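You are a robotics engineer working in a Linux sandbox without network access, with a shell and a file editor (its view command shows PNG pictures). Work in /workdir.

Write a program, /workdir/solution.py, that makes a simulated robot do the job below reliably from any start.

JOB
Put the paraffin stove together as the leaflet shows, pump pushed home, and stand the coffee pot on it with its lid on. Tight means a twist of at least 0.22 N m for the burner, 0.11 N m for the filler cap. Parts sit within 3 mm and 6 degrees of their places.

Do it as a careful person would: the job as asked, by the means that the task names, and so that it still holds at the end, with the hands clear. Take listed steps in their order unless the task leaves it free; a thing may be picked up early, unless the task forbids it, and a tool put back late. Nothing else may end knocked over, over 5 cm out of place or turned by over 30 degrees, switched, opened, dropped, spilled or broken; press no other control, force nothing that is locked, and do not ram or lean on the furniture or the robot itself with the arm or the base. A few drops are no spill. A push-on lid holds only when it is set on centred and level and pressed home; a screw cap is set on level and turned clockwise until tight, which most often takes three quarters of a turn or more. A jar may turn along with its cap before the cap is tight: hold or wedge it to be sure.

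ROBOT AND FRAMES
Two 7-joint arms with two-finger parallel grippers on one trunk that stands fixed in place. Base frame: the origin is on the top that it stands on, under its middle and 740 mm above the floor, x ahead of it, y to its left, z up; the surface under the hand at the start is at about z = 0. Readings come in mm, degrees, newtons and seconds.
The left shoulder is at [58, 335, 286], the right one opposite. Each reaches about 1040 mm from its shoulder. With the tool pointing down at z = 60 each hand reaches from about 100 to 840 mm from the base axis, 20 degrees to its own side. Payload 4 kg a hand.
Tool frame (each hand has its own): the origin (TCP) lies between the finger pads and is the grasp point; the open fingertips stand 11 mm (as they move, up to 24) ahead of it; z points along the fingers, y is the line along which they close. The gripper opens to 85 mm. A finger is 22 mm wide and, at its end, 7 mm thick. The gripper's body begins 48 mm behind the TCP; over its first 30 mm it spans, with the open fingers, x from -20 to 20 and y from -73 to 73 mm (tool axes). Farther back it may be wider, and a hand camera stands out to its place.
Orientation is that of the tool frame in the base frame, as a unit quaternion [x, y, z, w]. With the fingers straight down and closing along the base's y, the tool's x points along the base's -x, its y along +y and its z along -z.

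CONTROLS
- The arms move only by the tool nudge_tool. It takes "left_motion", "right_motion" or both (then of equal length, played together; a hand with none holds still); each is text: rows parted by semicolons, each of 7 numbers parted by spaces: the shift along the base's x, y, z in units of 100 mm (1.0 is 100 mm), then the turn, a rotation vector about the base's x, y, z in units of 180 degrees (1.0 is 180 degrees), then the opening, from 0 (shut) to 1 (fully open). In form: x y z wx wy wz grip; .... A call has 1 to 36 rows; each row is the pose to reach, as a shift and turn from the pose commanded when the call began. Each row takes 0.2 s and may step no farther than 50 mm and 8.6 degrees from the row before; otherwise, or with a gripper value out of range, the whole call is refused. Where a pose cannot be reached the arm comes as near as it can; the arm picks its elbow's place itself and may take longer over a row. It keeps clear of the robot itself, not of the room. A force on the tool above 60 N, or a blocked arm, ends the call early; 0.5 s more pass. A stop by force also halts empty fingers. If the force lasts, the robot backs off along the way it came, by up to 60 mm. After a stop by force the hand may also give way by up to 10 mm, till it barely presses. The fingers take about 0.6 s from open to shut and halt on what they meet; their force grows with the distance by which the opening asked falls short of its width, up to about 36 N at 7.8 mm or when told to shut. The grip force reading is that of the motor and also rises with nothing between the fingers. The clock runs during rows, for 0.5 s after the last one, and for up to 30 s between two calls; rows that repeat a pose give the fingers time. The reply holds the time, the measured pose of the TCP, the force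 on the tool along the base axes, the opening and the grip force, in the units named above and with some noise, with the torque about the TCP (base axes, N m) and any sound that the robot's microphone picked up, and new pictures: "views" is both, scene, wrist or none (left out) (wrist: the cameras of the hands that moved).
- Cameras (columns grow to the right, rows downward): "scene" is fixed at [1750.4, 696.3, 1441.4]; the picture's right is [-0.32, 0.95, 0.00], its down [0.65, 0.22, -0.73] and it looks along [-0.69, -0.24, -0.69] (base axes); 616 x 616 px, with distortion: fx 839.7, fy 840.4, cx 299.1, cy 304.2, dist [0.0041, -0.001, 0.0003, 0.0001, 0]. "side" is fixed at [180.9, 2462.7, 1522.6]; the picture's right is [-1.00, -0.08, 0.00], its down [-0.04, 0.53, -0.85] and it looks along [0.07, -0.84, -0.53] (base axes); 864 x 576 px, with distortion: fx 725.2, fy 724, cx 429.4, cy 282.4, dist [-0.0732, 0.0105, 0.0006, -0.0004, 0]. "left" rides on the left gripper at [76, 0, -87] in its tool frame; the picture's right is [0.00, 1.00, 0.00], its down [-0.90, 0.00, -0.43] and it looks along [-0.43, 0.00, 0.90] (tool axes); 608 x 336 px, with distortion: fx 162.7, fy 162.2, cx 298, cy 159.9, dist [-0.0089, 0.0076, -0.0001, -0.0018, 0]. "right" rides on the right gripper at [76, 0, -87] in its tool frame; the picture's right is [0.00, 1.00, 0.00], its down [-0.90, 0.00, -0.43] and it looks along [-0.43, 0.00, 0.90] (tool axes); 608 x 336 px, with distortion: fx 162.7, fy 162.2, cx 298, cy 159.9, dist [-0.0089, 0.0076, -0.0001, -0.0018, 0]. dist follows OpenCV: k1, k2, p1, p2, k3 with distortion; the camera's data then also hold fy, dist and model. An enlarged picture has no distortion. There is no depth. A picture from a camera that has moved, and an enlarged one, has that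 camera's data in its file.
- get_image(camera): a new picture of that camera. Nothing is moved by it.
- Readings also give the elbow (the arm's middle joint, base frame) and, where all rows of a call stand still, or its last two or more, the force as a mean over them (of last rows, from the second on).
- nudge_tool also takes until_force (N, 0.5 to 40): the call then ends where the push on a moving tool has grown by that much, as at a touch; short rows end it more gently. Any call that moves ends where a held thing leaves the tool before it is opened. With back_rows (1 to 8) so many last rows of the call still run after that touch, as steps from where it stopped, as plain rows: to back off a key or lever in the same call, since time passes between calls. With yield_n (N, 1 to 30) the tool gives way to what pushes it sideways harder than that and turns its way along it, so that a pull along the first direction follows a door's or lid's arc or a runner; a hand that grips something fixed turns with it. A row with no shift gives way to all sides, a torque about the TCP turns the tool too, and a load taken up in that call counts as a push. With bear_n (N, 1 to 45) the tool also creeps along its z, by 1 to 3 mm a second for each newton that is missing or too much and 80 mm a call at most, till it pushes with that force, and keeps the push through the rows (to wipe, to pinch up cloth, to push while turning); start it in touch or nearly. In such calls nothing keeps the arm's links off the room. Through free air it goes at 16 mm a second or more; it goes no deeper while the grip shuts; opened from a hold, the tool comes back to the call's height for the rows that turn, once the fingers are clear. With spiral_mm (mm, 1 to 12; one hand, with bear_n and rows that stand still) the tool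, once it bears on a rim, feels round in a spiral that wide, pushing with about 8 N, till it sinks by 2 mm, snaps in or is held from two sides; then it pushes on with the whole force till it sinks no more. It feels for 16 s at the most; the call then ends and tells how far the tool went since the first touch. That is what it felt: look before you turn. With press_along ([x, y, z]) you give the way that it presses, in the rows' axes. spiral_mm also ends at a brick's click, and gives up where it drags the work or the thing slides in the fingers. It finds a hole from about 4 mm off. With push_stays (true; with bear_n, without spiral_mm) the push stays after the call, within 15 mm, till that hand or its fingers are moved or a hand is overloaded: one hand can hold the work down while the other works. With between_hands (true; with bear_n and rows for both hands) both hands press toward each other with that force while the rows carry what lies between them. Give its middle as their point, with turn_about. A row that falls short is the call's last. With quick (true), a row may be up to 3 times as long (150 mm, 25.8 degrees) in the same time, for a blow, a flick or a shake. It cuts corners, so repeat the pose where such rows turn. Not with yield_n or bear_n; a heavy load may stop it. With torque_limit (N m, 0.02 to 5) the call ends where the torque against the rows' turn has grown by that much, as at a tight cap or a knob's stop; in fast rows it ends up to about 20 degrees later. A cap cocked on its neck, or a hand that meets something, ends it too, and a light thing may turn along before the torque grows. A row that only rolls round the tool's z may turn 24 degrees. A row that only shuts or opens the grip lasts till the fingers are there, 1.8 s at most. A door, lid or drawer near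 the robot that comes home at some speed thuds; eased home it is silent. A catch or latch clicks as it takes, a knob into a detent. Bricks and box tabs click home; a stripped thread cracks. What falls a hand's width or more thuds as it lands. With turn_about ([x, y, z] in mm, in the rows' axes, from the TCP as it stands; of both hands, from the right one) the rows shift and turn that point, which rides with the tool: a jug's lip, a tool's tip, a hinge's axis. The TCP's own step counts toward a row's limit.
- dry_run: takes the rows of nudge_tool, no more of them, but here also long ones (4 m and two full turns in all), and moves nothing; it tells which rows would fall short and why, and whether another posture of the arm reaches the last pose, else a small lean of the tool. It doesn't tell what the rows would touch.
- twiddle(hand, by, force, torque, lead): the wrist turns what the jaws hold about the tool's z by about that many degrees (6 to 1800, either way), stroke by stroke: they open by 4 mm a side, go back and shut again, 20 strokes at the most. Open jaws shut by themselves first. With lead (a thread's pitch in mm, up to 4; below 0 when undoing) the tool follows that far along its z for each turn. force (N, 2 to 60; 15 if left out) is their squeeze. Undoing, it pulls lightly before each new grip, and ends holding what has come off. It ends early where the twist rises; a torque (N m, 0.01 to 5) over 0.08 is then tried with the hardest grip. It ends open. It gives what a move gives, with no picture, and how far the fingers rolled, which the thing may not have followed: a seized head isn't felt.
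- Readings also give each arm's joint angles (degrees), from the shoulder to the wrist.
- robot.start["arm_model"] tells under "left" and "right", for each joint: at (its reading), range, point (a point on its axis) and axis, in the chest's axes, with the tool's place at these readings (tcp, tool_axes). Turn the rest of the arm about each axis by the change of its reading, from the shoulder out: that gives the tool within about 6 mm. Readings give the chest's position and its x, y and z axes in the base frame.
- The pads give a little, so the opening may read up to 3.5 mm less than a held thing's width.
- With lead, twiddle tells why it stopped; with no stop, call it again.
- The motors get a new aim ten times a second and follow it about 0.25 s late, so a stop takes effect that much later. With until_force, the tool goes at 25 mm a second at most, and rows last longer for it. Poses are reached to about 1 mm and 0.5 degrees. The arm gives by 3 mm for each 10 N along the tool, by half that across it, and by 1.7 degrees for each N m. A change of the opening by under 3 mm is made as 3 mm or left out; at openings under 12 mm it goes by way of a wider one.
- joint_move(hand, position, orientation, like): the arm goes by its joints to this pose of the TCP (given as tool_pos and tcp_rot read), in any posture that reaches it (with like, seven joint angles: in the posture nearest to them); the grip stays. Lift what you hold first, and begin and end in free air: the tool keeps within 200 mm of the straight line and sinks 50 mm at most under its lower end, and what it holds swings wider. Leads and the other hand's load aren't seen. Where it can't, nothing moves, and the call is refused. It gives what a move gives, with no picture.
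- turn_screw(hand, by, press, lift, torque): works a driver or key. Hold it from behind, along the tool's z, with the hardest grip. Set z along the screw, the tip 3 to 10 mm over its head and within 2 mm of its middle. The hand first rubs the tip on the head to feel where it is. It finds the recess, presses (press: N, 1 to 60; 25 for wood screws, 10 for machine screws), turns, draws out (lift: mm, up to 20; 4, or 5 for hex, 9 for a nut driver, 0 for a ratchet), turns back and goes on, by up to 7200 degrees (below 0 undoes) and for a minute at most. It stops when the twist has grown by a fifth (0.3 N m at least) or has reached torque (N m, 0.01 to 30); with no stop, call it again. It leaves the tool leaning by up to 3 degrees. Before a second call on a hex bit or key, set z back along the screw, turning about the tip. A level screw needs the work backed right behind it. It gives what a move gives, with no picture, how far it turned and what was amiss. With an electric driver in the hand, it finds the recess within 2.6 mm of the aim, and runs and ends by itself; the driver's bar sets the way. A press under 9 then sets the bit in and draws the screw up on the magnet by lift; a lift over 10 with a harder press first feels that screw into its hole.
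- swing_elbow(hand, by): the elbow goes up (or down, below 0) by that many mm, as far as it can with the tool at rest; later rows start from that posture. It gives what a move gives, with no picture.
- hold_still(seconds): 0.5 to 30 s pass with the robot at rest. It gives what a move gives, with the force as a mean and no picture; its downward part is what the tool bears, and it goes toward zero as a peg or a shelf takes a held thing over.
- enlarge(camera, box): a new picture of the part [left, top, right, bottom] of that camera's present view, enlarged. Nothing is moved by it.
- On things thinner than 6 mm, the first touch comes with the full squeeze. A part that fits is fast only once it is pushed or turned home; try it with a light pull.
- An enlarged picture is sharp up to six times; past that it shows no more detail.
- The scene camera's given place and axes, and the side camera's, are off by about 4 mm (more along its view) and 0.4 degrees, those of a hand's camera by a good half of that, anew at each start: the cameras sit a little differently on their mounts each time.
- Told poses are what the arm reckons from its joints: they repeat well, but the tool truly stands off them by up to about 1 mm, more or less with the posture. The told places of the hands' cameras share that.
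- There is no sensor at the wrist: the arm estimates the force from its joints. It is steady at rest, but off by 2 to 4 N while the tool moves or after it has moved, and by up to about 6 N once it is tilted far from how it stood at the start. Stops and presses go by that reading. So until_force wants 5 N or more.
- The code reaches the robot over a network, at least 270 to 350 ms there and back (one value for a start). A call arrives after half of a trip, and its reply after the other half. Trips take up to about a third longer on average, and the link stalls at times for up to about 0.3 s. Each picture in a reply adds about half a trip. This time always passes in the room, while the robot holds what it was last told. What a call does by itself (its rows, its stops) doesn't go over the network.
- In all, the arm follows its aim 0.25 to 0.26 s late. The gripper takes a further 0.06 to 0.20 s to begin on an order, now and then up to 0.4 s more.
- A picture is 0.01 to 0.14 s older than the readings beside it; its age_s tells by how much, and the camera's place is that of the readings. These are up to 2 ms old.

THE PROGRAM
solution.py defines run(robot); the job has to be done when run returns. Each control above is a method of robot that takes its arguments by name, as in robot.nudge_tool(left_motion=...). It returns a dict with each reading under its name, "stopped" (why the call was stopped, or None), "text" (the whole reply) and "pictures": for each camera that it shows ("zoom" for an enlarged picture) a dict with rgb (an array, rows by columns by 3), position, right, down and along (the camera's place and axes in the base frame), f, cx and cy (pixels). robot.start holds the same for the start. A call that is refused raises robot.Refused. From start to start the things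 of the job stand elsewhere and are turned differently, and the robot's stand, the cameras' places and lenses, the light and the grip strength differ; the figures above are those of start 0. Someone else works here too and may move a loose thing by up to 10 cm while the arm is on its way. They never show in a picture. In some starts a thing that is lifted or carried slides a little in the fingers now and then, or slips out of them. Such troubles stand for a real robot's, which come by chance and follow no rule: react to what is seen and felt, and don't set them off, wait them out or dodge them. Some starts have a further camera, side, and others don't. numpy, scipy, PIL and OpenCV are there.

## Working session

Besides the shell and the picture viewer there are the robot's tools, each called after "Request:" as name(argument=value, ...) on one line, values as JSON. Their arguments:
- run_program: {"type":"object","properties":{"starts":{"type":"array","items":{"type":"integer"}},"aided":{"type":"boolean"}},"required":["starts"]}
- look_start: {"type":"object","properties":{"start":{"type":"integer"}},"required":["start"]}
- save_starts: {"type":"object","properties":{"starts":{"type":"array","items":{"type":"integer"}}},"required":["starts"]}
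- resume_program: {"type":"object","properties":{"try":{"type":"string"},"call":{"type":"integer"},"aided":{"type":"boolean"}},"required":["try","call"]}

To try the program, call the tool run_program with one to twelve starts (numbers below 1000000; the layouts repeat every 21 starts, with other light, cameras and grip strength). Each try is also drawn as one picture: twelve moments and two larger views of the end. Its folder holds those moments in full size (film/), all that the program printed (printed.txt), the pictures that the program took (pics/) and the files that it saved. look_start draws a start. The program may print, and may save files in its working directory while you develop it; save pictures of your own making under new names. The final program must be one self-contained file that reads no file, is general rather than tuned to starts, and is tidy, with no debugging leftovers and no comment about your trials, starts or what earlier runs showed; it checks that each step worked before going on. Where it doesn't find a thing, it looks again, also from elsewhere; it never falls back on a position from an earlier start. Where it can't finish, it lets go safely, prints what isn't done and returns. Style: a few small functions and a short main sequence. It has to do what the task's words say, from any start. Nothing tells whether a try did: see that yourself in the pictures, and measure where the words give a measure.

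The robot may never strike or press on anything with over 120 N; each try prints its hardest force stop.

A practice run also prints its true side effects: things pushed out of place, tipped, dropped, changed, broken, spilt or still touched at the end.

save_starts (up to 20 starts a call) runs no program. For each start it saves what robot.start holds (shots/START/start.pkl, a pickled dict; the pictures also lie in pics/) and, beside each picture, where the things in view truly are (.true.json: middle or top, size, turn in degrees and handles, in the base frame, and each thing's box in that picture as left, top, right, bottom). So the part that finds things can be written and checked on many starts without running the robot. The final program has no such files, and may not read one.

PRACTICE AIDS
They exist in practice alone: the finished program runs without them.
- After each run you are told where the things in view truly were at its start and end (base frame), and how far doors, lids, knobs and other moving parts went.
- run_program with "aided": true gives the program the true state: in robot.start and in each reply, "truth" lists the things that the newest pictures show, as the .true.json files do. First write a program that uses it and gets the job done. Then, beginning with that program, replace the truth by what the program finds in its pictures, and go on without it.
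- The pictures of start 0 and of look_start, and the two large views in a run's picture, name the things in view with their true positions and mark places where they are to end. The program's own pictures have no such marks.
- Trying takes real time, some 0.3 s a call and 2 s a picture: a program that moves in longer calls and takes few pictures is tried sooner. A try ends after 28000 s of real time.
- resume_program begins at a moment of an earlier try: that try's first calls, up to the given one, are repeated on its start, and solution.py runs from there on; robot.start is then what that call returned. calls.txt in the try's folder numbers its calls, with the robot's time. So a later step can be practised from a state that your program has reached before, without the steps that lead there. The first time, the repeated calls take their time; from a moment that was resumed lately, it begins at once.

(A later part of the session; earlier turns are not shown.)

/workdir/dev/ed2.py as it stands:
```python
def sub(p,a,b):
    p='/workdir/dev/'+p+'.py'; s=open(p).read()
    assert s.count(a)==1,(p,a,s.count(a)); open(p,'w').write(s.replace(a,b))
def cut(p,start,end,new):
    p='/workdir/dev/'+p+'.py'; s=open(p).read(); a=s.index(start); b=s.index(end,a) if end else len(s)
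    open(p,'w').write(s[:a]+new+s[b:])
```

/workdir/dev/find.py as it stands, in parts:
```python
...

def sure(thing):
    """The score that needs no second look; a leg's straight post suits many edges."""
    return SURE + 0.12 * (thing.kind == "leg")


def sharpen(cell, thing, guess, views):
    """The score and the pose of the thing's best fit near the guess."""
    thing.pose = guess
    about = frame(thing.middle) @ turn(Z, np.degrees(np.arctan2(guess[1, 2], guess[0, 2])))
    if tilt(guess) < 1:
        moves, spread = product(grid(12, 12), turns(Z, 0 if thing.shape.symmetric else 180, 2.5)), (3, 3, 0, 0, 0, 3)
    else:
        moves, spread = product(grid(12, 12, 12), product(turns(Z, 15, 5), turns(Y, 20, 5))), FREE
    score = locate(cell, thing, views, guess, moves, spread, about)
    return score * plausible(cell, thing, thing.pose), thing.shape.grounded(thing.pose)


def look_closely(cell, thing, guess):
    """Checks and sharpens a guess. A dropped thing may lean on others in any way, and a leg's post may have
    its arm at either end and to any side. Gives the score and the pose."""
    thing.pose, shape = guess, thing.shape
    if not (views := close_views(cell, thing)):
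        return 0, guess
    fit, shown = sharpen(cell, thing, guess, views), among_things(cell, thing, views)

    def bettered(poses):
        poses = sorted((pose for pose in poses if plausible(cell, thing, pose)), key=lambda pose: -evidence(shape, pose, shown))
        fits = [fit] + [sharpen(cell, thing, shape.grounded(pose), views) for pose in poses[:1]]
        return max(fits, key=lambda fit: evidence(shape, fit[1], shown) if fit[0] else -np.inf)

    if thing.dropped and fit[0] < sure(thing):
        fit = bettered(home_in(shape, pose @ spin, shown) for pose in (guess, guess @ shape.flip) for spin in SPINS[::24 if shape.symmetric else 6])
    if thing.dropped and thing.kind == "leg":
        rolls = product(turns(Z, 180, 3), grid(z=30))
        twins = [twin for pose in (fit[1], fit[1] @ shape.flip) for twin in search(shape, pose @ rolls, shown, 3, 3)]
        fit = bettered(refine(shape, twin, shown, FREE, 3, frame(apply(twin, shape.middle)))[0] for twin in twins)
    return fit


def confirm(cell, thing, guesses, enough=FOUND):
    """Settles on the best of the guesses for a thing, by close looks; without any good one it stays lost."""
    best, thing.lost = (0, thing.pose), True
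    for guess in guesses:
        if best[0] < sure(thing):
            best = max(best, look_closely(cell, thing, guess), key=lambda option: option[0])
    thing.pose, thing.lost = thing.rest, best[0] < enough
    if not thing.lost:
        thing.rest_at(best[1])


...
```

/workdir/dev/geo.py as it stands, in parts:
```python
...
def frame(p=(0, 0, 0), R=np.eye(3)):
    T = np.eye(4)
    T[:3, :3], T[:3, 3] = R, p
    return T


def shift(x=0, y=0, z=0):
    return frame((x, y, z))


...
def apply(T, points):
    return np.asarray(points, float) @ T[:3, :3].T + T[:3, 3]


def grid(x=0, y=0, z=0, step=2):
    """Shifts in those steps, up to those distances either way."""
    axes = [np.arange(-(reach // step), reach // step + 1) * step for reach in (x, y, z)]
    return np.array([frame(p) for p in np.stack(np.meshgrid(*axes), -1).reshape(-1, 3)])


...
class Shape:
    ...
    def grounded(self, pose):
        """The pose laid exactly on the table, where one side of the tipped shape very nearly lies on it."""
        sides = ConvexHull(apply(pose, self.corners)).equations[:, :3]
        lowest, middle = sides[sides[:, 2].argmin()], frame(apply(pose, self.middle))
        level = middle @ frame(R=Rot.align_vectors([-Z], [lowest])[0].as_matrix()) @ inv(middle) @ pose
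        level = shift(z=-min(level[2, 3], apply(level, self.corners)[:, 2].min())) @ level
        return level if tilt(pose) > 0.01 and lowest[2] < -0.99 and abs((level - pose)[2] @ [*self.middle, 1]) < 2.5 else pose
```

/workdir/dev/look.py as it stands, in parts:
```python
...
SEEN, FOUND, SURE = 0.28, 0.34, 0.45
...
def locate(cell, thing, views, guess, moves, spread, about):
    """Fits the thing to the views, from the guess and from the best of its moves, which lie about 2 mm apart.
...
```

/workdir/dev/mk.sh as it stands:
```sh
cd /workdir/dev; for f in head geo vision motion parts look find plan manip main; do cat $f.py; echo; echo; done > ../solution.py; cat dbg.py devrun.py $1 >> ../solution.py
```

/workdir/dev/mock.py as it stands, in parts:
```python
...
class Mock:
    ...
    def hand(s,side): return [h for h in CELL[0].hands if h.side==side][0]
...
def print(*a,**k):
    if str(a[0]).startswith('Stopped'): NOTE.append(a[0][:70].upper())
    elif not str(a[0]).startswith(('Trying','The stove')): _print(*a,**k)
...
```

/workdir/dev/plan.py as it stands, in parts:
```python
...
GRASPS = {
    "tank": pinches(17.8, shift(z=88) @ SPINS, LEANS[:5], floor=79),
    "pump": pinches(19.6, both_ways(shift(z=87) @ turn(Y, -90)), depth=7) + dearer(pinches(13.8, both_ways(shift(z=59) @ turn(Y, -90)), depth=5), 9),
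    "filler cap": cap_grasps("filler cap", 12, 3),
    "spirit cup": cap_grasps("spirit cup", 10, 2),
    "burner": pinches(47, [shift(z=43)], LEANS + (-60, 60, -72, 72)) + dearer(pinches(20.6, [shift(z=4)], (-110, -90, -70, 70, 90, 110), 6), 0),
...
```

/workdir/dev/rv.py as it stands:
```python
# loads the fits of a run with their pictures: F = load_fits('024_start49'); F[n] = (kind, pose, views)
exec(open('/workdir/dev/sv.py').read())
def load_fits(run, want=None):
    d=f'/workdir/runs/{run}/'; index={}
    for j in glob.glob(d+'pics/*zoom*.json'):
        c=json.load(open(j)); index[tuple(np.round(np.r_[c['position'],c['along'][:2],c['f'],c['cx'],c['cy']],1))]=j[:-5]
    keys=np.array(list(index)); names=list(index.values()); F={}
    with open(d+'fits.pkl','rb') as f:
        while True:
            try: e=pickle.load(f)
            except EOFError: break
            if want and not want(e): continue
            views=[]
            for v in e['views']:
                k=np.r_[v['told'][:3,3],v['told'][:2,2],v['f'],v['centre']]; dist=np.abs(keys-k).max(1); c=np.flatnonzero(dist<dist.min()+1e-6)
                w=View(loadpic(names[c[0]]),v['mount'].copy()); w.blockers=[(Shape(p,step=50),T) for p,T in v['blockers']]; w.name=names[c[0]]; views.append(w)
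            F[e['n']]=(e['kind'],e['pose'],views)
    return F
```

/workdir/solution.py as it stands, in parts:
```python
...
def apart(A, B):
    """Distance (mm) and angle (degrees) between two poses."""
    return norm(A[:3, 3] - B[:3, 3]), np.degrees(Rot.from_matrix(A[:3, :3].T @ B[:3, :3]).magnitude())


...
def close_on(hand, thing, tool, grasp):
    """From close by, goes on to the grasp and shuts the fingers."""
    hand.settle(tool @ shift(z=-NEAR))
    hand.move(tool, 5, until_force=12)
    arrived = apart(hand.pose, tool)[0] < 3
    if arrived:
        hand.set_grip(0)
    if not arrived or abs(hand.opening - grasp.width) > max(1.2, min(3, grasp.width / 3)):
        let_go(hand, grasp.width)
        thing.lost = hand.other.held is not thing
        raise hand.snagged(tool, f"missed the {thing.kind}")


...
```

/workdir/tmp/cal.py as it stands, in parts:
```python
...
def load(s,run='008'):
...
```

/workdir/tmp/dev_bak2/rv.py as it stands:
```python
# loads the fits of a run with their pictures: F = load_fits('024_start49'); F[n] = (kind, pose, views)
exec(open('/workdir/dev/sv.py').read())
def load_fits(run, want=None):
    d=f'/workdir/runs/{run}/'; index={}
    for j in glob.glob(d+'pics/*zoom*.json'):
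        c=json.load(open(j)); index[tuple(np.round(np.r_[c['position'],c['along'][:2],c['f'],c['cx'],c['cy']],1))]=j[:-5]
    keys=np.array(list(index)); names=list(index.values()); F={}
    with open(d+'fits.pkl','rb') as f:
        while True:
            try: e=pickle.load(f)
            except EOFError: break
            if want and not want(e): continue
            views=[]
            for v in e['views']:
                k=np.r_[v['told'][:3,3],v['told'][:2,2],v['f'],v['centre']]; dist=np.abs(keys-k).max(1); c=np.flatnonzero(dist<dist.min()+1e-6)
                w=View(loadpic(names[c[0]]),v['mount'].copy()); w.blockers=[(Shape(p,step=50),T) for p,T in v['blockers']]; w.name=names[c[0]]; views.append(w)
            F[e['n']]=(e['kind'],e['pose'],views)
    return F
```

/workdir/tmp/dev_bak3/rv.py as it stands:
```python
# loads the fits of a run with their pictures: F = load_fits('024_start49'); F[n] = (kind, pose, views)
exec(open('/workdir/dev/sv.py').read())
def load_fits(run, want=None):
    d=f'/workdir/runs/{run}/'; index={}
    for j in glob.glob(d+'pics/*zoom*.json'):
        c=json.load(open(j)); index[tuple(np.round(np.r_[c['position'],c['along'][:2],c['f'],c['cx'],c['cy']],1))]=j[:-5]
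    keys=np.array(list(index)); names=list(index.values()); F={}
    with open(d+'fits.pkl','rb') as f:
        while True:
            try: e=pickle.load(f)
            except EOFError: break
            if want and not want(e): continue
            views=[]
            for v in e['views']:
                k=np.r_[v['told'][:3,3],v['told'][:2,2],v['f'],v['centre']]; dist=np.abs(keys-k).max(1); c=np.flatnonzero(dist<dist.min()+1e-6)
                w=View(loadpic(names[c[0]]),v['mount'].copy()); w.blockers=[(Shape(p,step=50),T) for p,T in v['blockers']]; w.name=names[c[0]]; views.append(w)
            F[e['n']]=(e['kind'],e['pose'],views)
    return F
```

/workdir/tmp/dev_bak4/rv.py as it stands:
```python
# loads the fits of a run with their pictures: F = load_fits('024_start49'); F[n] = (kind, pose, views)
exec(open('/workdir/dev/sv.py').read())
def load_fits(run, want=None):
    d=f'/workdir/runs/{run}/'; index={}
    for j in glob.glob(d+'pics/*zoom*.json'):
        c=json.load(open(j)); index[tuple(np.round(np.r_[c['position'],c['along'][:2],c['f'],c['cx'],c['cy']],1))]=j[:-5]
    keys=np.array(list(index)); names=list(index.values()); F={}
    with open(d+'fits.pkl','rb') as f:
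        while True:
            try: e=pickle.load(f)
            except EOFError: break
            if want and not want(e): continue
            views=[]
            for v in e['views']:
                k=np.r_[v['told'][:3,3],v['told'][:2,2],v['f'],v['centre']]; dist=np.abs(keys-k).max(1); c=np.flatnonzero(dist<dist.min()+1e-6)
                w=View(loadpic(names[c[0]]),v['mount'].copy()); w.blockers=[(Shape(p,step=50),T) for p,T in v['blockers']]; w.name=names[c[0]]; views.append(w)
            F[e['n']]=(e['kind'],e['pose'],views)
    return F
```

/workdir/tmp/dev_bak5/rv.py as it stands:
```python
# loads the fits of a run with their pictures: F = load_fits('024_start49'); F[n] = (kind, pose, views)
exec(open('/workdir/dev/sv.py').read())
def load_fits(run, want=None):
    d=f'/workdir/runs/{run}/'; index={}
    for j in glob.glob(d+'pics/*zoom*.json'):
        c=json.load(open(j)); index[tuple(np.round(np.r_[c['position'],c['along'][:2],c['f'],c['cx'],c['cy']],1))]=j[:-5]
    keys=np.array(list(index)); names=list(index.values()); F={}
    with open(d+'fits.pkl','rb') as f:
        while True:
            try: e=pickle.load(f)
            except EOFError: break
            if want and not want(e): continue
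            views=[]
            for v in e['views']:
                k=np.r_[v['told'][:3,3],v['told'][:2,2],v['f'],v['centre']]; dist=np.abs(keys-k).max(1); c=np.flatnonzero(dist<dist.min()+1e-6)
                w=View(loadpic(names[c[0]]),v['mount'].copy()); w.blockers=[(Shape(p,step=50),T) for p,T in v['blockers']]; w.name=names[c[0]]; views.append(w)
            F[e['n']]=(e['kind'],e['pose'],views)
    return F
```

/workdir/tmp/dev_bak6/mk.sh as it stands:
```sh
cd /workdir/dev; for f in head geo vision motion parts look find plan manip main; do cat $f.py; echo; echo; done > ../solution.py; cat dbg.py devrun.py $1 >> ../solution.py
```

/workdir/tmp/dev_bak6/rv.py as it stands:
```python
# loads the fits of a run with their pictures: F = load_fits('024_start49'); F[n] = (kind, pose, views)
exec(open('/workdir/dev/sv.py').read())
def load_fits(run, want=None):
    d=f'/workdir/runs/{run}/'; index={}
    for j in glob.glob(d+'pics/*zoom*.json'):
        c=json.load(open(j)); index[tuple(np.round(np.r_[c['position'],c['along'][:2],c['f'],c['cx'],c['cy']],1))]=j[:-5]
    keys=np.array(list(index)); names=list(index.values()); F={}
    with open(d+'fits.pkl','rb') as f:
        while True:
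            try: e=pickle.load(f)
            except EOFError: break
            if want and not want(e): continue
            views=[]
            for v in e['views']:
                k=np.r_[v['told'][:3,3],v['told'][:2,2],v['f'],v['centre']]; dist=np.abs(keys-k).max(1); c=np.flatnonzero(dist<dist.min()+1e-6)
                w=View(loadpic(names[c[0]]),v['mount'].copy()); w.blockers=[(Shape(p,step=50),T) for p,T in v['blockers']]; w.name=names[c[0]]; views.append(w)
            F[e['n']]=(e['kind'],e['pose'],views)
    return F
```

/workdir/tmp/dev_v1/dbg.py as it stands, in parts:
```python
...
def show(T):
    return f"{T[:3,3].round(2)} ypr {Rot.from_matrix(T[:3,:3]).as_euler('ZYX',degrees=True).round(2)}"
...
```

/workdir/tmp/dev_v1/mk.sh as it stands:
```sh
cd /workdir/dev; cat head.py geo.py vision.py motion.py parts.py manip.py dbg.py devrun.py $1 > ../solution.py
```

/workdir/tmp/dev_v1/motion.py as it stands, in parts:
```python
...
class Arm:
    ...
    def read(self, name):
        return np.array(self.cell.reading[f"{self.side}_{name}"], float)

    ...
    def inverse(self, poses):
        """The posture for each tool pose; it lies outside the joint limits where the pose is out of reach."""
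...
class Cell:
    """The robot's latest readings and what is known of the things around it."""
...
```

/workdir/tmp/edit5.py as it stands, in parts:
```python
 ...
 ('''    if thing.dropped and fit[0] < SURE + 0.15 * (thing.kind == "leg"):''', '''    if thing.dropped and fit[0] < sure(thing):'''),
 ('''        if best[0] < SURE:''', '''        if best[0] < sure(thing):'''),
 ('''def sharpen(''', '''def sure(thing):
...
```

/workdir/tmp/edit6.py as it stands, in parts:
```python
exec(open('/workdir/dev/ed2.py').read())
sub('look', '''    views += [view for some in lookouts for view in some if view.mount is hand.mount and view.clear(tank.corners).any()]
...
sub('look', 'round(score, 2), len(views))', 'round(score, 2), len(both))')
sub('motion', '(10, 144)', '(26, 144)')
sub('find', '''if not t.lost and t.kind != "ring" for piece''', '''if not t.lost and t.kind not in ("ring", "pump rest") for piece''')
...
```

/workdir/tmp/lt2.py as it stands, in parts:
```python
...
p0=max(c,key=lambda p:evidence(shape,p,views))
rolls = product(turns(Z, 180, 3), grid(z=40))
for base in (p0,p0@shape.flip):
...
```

```bash
cd /workdir && cat > tmp/edit7.py <<'E'
exec(open('/workdir/dev/ed2.py').read())
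sub('geo', '''        """The pose laid exactly on the table, where one side of the tipped shape very nearly lies on it."""
        sides = ConvexHull(apply(pose, self.corners)).equations[:, :3]
        lowest, middle = sides[sides[:, 2].argmin()], frame(apply(pose, self.middle))
''', '''        """The pose laid exactly on the table, where the side under the tipped shape's middle very nearly lies on it."""
        sides, middle = ConvexHull(apply(pose, self.corners)).equations, frame(apply(pose, self.middle))
        lowest = sides[(sides[:, 2] / (sides @ middle[:, 3])).argmax(), :3]
''')
cut('find', 'def sure', 'def sharpen', '')
sub('find', '''    """The score and the pose of the thing's best fit near the guess."""''', '''    """The score and the pose of the thing's best fit near the guess; a leg's straight post suits many edges, and counts for less."""''')
sub('find', '''    score = locate(cell, thing, views, guess, moves, spread, about)
''', '''    score = locate(cell, thing, views, guess, moves, spread, about) * (0.85 if thing.kind == "leg" else 1)
''')
sub('find', 'if thing.dropped and fit[0] < sure(thing):', 'if thing.dropped and fit[0] < SURE:')
sub('find', 'if best[0] < sure(thing):', 'if best[0] < SURE:')
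sub('find', 'grid(z=30))', 'grid(z=40))')
E
python3 tmp/edit7.py; (OMP_NUM_THREADS=1 timeout 560 python3 tmp/legtest.py 028_start107 028_start109 028_start118 028_start105 > tmp/c1.txt 2>&1 &  OMP_NUM_THREADS=1 timeout 560 python3 tmp/legtest.py 028_start110 027_start93 027_start102 027_start99 027_start96 > tmp/c2.txt 2>&1; wait); cat tmp/c1.txt tmp/c2.txt
```

```text
028_start107 32 0.27 [333. 224.  83.] tilt 165.0 truth [['421', '-66', '2', '90', '165']] 23s
028_start109 35 0.47 [154.  11. 100.] tilt 3.0 truth [] 4s
028_start109 55 0.51 [184. 109.  28.] tilt 88.0 truth [['184', '109', '28', '88', '0']] 23s
028_start118 22 0.33 [358. 109. 111.] tilt 3.0 truth [['287', '160', '28', '88', '-90']] 20s
028_start118 49 0.53 [383. 123.  99.] tilt 3.0 truth [['287', '159', '28', '88', '-90']] 3s
028_start105 26 0.38 [589. 317.  92.] tilt 151.0 truth [['658', '287', '13', '75', '133']] 21s
028_start105 28 0.51 [658. 288.  12.] tilt 75.0 truth [['580', '160', '7', '71', '45']] 4s
028_start105 50 0.50 [533. 260.  99.] tilt 3.0 truth [['580', '160', '7', '71', '45']] 4s
028_start110 34 0.37 [586. 225.  87.] tilt 157.0 truth [['641', '173', '13', '75', '121']] 23s
028_start110 36 0.58 [642. 173.  12.] tilt 75.0 truth [['521', '401', '7', '71', '-89']] 4s
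028_start110 50 0.46 [612. 146.  10.] tilt 96.0 truth [['610', '148', '10', '96', '52']] 21s
028_start110 52 0.53 [610. 147.  10.] tilt 96.0 truth [['613', '151', '10', '96', '51']] 4s
028_start110 55 0.54 [613. 151.  10.] tilt 96.0 truth [['613', '151', '10', '96', '51']] 4s
```

```bash
cd /workdir && sed -n '60,95p' dev/mock.py | cut -c1-220; (OMP_NUM_THREADS=1 timeout 570 python3 dev/mock.py 13 20 0 2 4 8 14 15 17 18 19 > tmp/c1.txt 2>&1 &  OMP_NUM_THREADS=1 timeout 570 python3 dev/mock.py 1 3 5 6 7 9 10 11 12 16 > tmp/c2.txt 2>&1; wait); cat tmp/c1.txt tmp/c2.txt | cut -c1-420
```

```text
        NOTE.append('~')
        if V:
            ob=h.cell.obstacles(extra=h.other.body_points()); ends=np.array([h.posture,goal])
            print('   no route',NOTE[-3:],h.side,ends.round().astype(int).tolist(),'gaps',h.clearance(ends,ob,load=True).round(),'other',h.other.posture.round().astype(int),f'{time.time()-t:.0f}s')
    return w
Arm.route=rt
def log(*a):
    if a[0]=='trouble': NOTE.append(f'T{a[1]}')
    if a[0]=='plan': NOTE.append(f'{a[2][0].upper()}{a[3]}'+('' if a[-1] is None else '=' if a[-1]=='over' else '>')+('i' if a[1]=='leg' and a[5]<9 else ''))
    if a[0]=='meeting': NOTE.append(f'M{a[1]}/{a[2]}')
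    if a[0]=='######': NOTE.append('|'+a[1][:3])
    if a[0]=='!!!! FAILED': NOTE.append(f'FAILED({a[1]})')
_print=print
def print(*a,**k):
    if str(a[0]).startswith('Stopped'): NOTE.append(a[0][:70].upper())
    elif not str(a[0]).startswith(('Trying','The stove')): _print(*a,**k)
def world(k):
    W.clear(); W.update(truth_poses(list(A[k%21].values())))
    if 'leaflet' not in W: W['leaflet']=W['peg']@shift(400,420)
    W['table']=W['peg']@shift(145,125)
    W['burner']=shift(*apply(W['burner'],29*Z)[:2])@turn(Z,RNG.uniform(0,360))@frame(apply(SHAPES['burner'].lying(68*X),29*Z)*[-1,-1,0])@SHAPES['burner'].lying(68*X) if k>=21 else BURNER.get(k,W['burner'])
    if k>=21:
        shapes={n:SHAPES[n].joined(SHAPES[HOLDERS[n][0]],*HOLDERS[n][1]) if n in HOLDERS else SHAPES[n] for n in ON_THE_TABLE+['leaflet']}
        trunk=Cell(Mock(k)).trunk
        for n in ON_THE_TABLE:
            if n=='peg': continue
            tree=cKDTree(np.vstack([trunk]+[apply(W[m],shapes[m].skin) for m in shapes if m!=n])[:,:2])
            for _ in range(30):
                c=frame(apply(W[n],shapes[n].middle)*[1,1,0]); T=shift(*RNG.normal(0,18,2))@c@turn(Z,RNG.uniform(-1,1)*{'tank':35,'leg stand':12,'pump rest':15}.get(n,180))@inv(c)@W[n]
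                if tree.query(apply(T,shapes[n].skin)[:,:2])[0].min()>15: W[n]=T; break
BURNER=pickle.load(open('/workdir/tmp/burners.pkl','rb')) if os.path.exists('/workdir/tmp/burners.pkl') else {}
if __name__=='__main__':
  for k in ([int(a) for a in sys.argv[1:]] or range(21)):
    t0=time.time(); RNG=np.random.default_rng(k); world(k); robot=Mock(k); NOTE.clear()
    run(robot)
    print(k,f'{time.time()-t0:.0f}s',robot.n,' '.join(NOTE),flush=True)
Traceback (most recent call last):
  File "/workdir/dev/mock.py", line 94, in <module>
    run(robot)
    ~~~^^^^^^^
  File "main.py", line 81, in run
    if k>=21:
        ^^^^^
  File "find.py", line 185, in survey
  File "find.py", line 175, in find_lost
  File "find.py", line 161, in find_things
  File "look.py", line 72, in calibrate
    _print=print
    
  File "vision.py", line 168, in search
AttributeError: 'FV' object has no attribute 'f'
Traceback (most recent call last):
  File "/workdir/dev/mock.py", line 94, in <module>
    run(robot)
    ~~~^^^^^^^
  File "main.py", line 81, in run
    if k>=21:
        ^^^^^
  File "find.py", line 185, in survey
  File "find.py", line 175, in find_lost
  File "find.py", line 161, in find_things
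  File "look.py", line 72, in calibrate
    _print=print
    
  File "vision.py", line 168, in search
AttributeError: 'FV' object has no attribute 'f'
```

```bash
cd /workdir && sed -n '1,56p' dev/mock.py | cut -c1-200
```

```text
# kinematic mock of the whole program: python3 dev/mock.py [layouts]; layouts >= 21 are shuffled variants
import sys
exec(open('/workdir/dev/lib.py').read())
A=pickle.load(open('/workdir/tmp/allth.pkl','rb'))
V=os.environ.get('V')
class Mock:
    class Refused(Exception): pass
    def __init__(s,k):
        s.start=pickle.load(open(f'/workdir/shots/{k%21}/start.pkl','rb')); s.n=0; s.width={}; s.t0=0
    def put(s,h,q,w=None):
        T=h.forward(q[None])[2][0]
        r={f'{h.side}_tool_pos':T[:3,3],f'{h.side}_tcp_rot':Rot.from_matrix(T[:3,:3]).as_quat(),f'{h.side}_joint angles':q*h.signs,'stopped':None,f'{h.side}_contact_force':np.zeros(3)}
        if w is not None: r[f'{h.side}_opening']=w
        return r
    def hand(s,side): return [h for h in CELL[0].hands if h.side==side][0]
    def joint_move(s,hand,position,like,orientation):
        h=s.hand(hand); s.n+=1; return s.put(h,np.array(like)*h.signs)
    def nudge_tool(s,**a):
        side='left' if 'left_motion' in a else 'right'; h=s.hand(side); v=np.array(a[side+'_motion'].split(';')[-1].split(),float)
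        T=frame(h.aim[:3,3]+100*v[:3],Rot.from_rotvec(v[3:6]*np.pi).as_matrix()@h.aim[:3,:3]); q=h.inverse(T[None])[0]
        if apart(T,h.pose)[0]<.01 and apart(T,h.pose)[1]<.01: q=h.posture
        if not np.isfinite(h.strain(q[None])[0]): NOTE.append(f'ROW-OUT({side},{q.round().astype(int).tolist()})')
        return s.put(h,q,v[6]*85 if v[6]>0 else s.width.get(side,0))
    def twiddle(s,hand,**a): return dict(stopped='tight')
CELL=[None]; NOTE=[]; W={}
_init=Cell.__init__
def init(c,robot): _init(c,robot); CELL[0]=c
Cell.__init__=init
def begin(r): return r
def _close(hand,thing,tool,grasp,_c=close_on):
    hand.cell.robot.width[hand.side]=grasp.width; _c(hand,thing,tool,grasp)
close_on=_close
def locate(cell,thing,views,guess,*a,**k):
    thing.pose=guess@shift(*RNG.normal(0,.3,2)) if tilt(guess)<1 and not any(h.held is thing for h in cell.hands) else guess; return .6
def refine(shape,pose,*a,**k): return pose,1
def among_things(c,t,v): return v
def keep(*a): pass
def evidence(*a): return 1
class FV:
    def __init__(s,h): s.told=h.pose@h.camera; s.mount=h.mount
    pose=property(lambda s:s.told@s.mount)
    def clear(s,p): return np.ones(1,bool)
Hand.zoom=Hand.picture=lambda h,*a: FV(h)
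Hand.mosaic=lambda h,p: [FV(h)]
def detect(cell,shape,rests,lookouts,*a):
    for k in ('table','leaflet'):
        if shape is SHAPES[k]: return [W[k]]
    t=[t for t in cell.things if t.shape is shape and t.lost][0]
    return [W[t.kind] if not getattr(t,'seen',0) and not setattr(t,'seen',1) and t.kind in ON_THE_TABLE else t.pose]
_gs=Hand.go_see
def gs(h,point,distance,slant,seen=(),ignored=(),across=0*X,busy=None):
    ok=_gs(h,point,distance,slant,seen,ignored,across,busy); r=unit((h.pose@h.camera)[:3,3]-point)
    if across.any() and (not ok or abs(r@across)>.6 or r[2]>.85): NOTE.append(f'[{np.degrees(np.arccos(r[2])):.0f},{abs(r@across):.1f}]' if ok else '[NO VIEW]')
    return ok
Hand.go_see=gs
_rt=Arm.route
```

```bash
cd /workdir && sed -i 's/^def evidence(\*a): return 1/def evidence(*a): return 1\ndef search(shape,poses,*a): return [poses[len(poses)\/\/2]]/' dev/mock.py && (OMP_NUM_THREADS=1 timeout 570 python3 dev/mock.py 13 20 0 2 4 8 14 15 17 18 19 > tmp/c1.txt 2>&1 &  OMP_NUM_THREADS=1 timeout 570 python3 dev/mock.py 1 3 5 6 7 9 10 11 12 16 > tmp/c2.txt 2>&1; wait); cat tmp/c1.txt tmp/c2.txt | cut -c1-420
```

```text
13 173s 248 T104.4 R0.3> |pum R11.5 |fil R3.5 |spi R0.5 |bur R26.1> R2.8 |sma R1.9 |lar R0.8 |leg R1.4 |leg R1.3 |leg L0.8 |rin L1.1 |pot L23.8> R0.7 |lid L2.9
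20 185s 224 T109.1 L0.3> |pum L2.2 |fil R2.4 |spi L0.5 |bur L12.0> R2.4 |sma L1.1 |lar L0.7 |leg L0.5 |leg L0.4 |leg L0.9 |rin L0.6 |pot L1.3 |lid L0.8
0 66s 217 T11.8 |pum R5.1 [25,0.1] |fil L6.7> L2.3 |spi R0.5 |bur L18.0> L4.9 |sma R1.1 |lar R1.4 |leg L0.7 |leg L0.8 |leg L2.1 |rin L0.6 |pot L0.7 |lid L0.5
1 178s 227 T14.4 R0.3> |pum L2.1 |fil L3.5 |spi L0.5 |bur L9.2> L2.7 |sma L1.3 |lar R0.7 |leg L6.4i |leg L2.9 |leg L1.6 |rin L1.9 |pot L0.7 |lid R1.1
3 282s 241 T106.5 L0.3> |pum L2.2 |fil R3.5 |spi L0.5 |bur L9.0> L2.5 |sma L1.6 |lar R1.4 |leg L1.0 |leg R0.5 |leg R0.3 |rin L0.6 |pot L0.7 |lid L0.5
5 61s 222 T6.9 |pum R2.5 |fil L2.3 |spi L0.5 |bur L27.2> L2.5 |sma R1.1 |lar R0.7 |leg L0.8 |leg L0.9 |leg L6.3i |rin L0.6 |pot L0.8 [75,0.8] |lid L0.5 [65,0.7]
```

```bash
cd /workdir && python3 - <<'E'
exec(open('/workdir/dev/rv.py').read())
class R: pass
r=R(); r.start=pickle.load(open('/workdir/shots/13/start.pkl','rb')); cell=Cell(r); h=cell.hands[0]
P=frame([780.09,-27.59,19.77],Rot.from_euler('ZYX',[-72.68,74.79,-95.16],degrees=True).as_matrix())
T=P@GRASPS['pump'][13].pose
for back in (70,42,3,0): print(show(T@shift(z=-back)),h.inverse((T@shift(z=-back))[None]).round(1))
E
grep -n "160" runs/028_start118/calls.txt | head -3; grep -n "#0 T pump" runs/028_start118/log.txt | head -5;  sed -n 226,232p runs/028_start118/log.txt | cut -c1-300
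```

```text
[821.56  11.91  95.37] ypr [ 28.87 -21.77 163.66] [[-25.3  66.5   0.   38.6   9.4  49.2 -55.6]]
[834.09   9.82  70.42] ypr [ 28.87 -21.77 163.66] [[-25.   70.7   0.   33.7   9.2  49.8 -55.1]]
[851.55   6.91  35.66] ypr [ 28.87 -21.77 163.66] [[-24.7  77.6   0.   24.2   8.7  52.4 -54.1]]
[852.89   6.69  32.99] ypr [ 28.87 -21.77 163.66] [[-24.6  78.2   0.   23.2   8.6  52.7 -54. ]]
160:160 494.3 s nudge_tool
549:549 1160.1 s enlarge
550:550 1160.6 s enlarge
3:#0 T pump plunger 823 -9 20 90 0
79:#0 T pump rest 821 -9 11 0 0
227:#0 T pump plunger 825 -10 20 90 0
228:#0 T pump rest 823 -9 10 0 0
230:#0 T pump plunger 824 -9 20 90 0
#160 t=494.3 nudge_tool {'until_force': 12} L p=[853.2, 6.7, 36.4] F=[-1.2, 0.8, 0.7] T=[-0.4, -0.11, -0.05] w=33.5 g=0.7 
#0 T pump plunger 825 -10 20 90 0
#0 T pump rest 823 -9 10 0 0
#161 t=496.2 nudge_tool  L p=[821.5, 11.3, 95.3] F=[-0.2, -1.1, -2.5] T=[-0.06, -0.16, -0.03] w=33.5 g=0.0 
#0 T pump plunger 824 -9 20 90 0
#0 T pump rest 822 -9 11 0 0
!!!! FAILED the left hand missed the pump
```

```bash
cd /workdir && python3 - <<'E'
exec(open('/workdir/dev/ed2.py').read())
sub('motion','(26, 144)','(12, 144)')
sub('manip','apart(hand.pose, tool)[0] < 3\n','apart(hand.pose, tool)[0] < 4.5\n')
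E
sh dev/mk.sh none.py && python3 -c "import ast;ast.parse(open('solution.py').read())"
```

```text
(no output)
```

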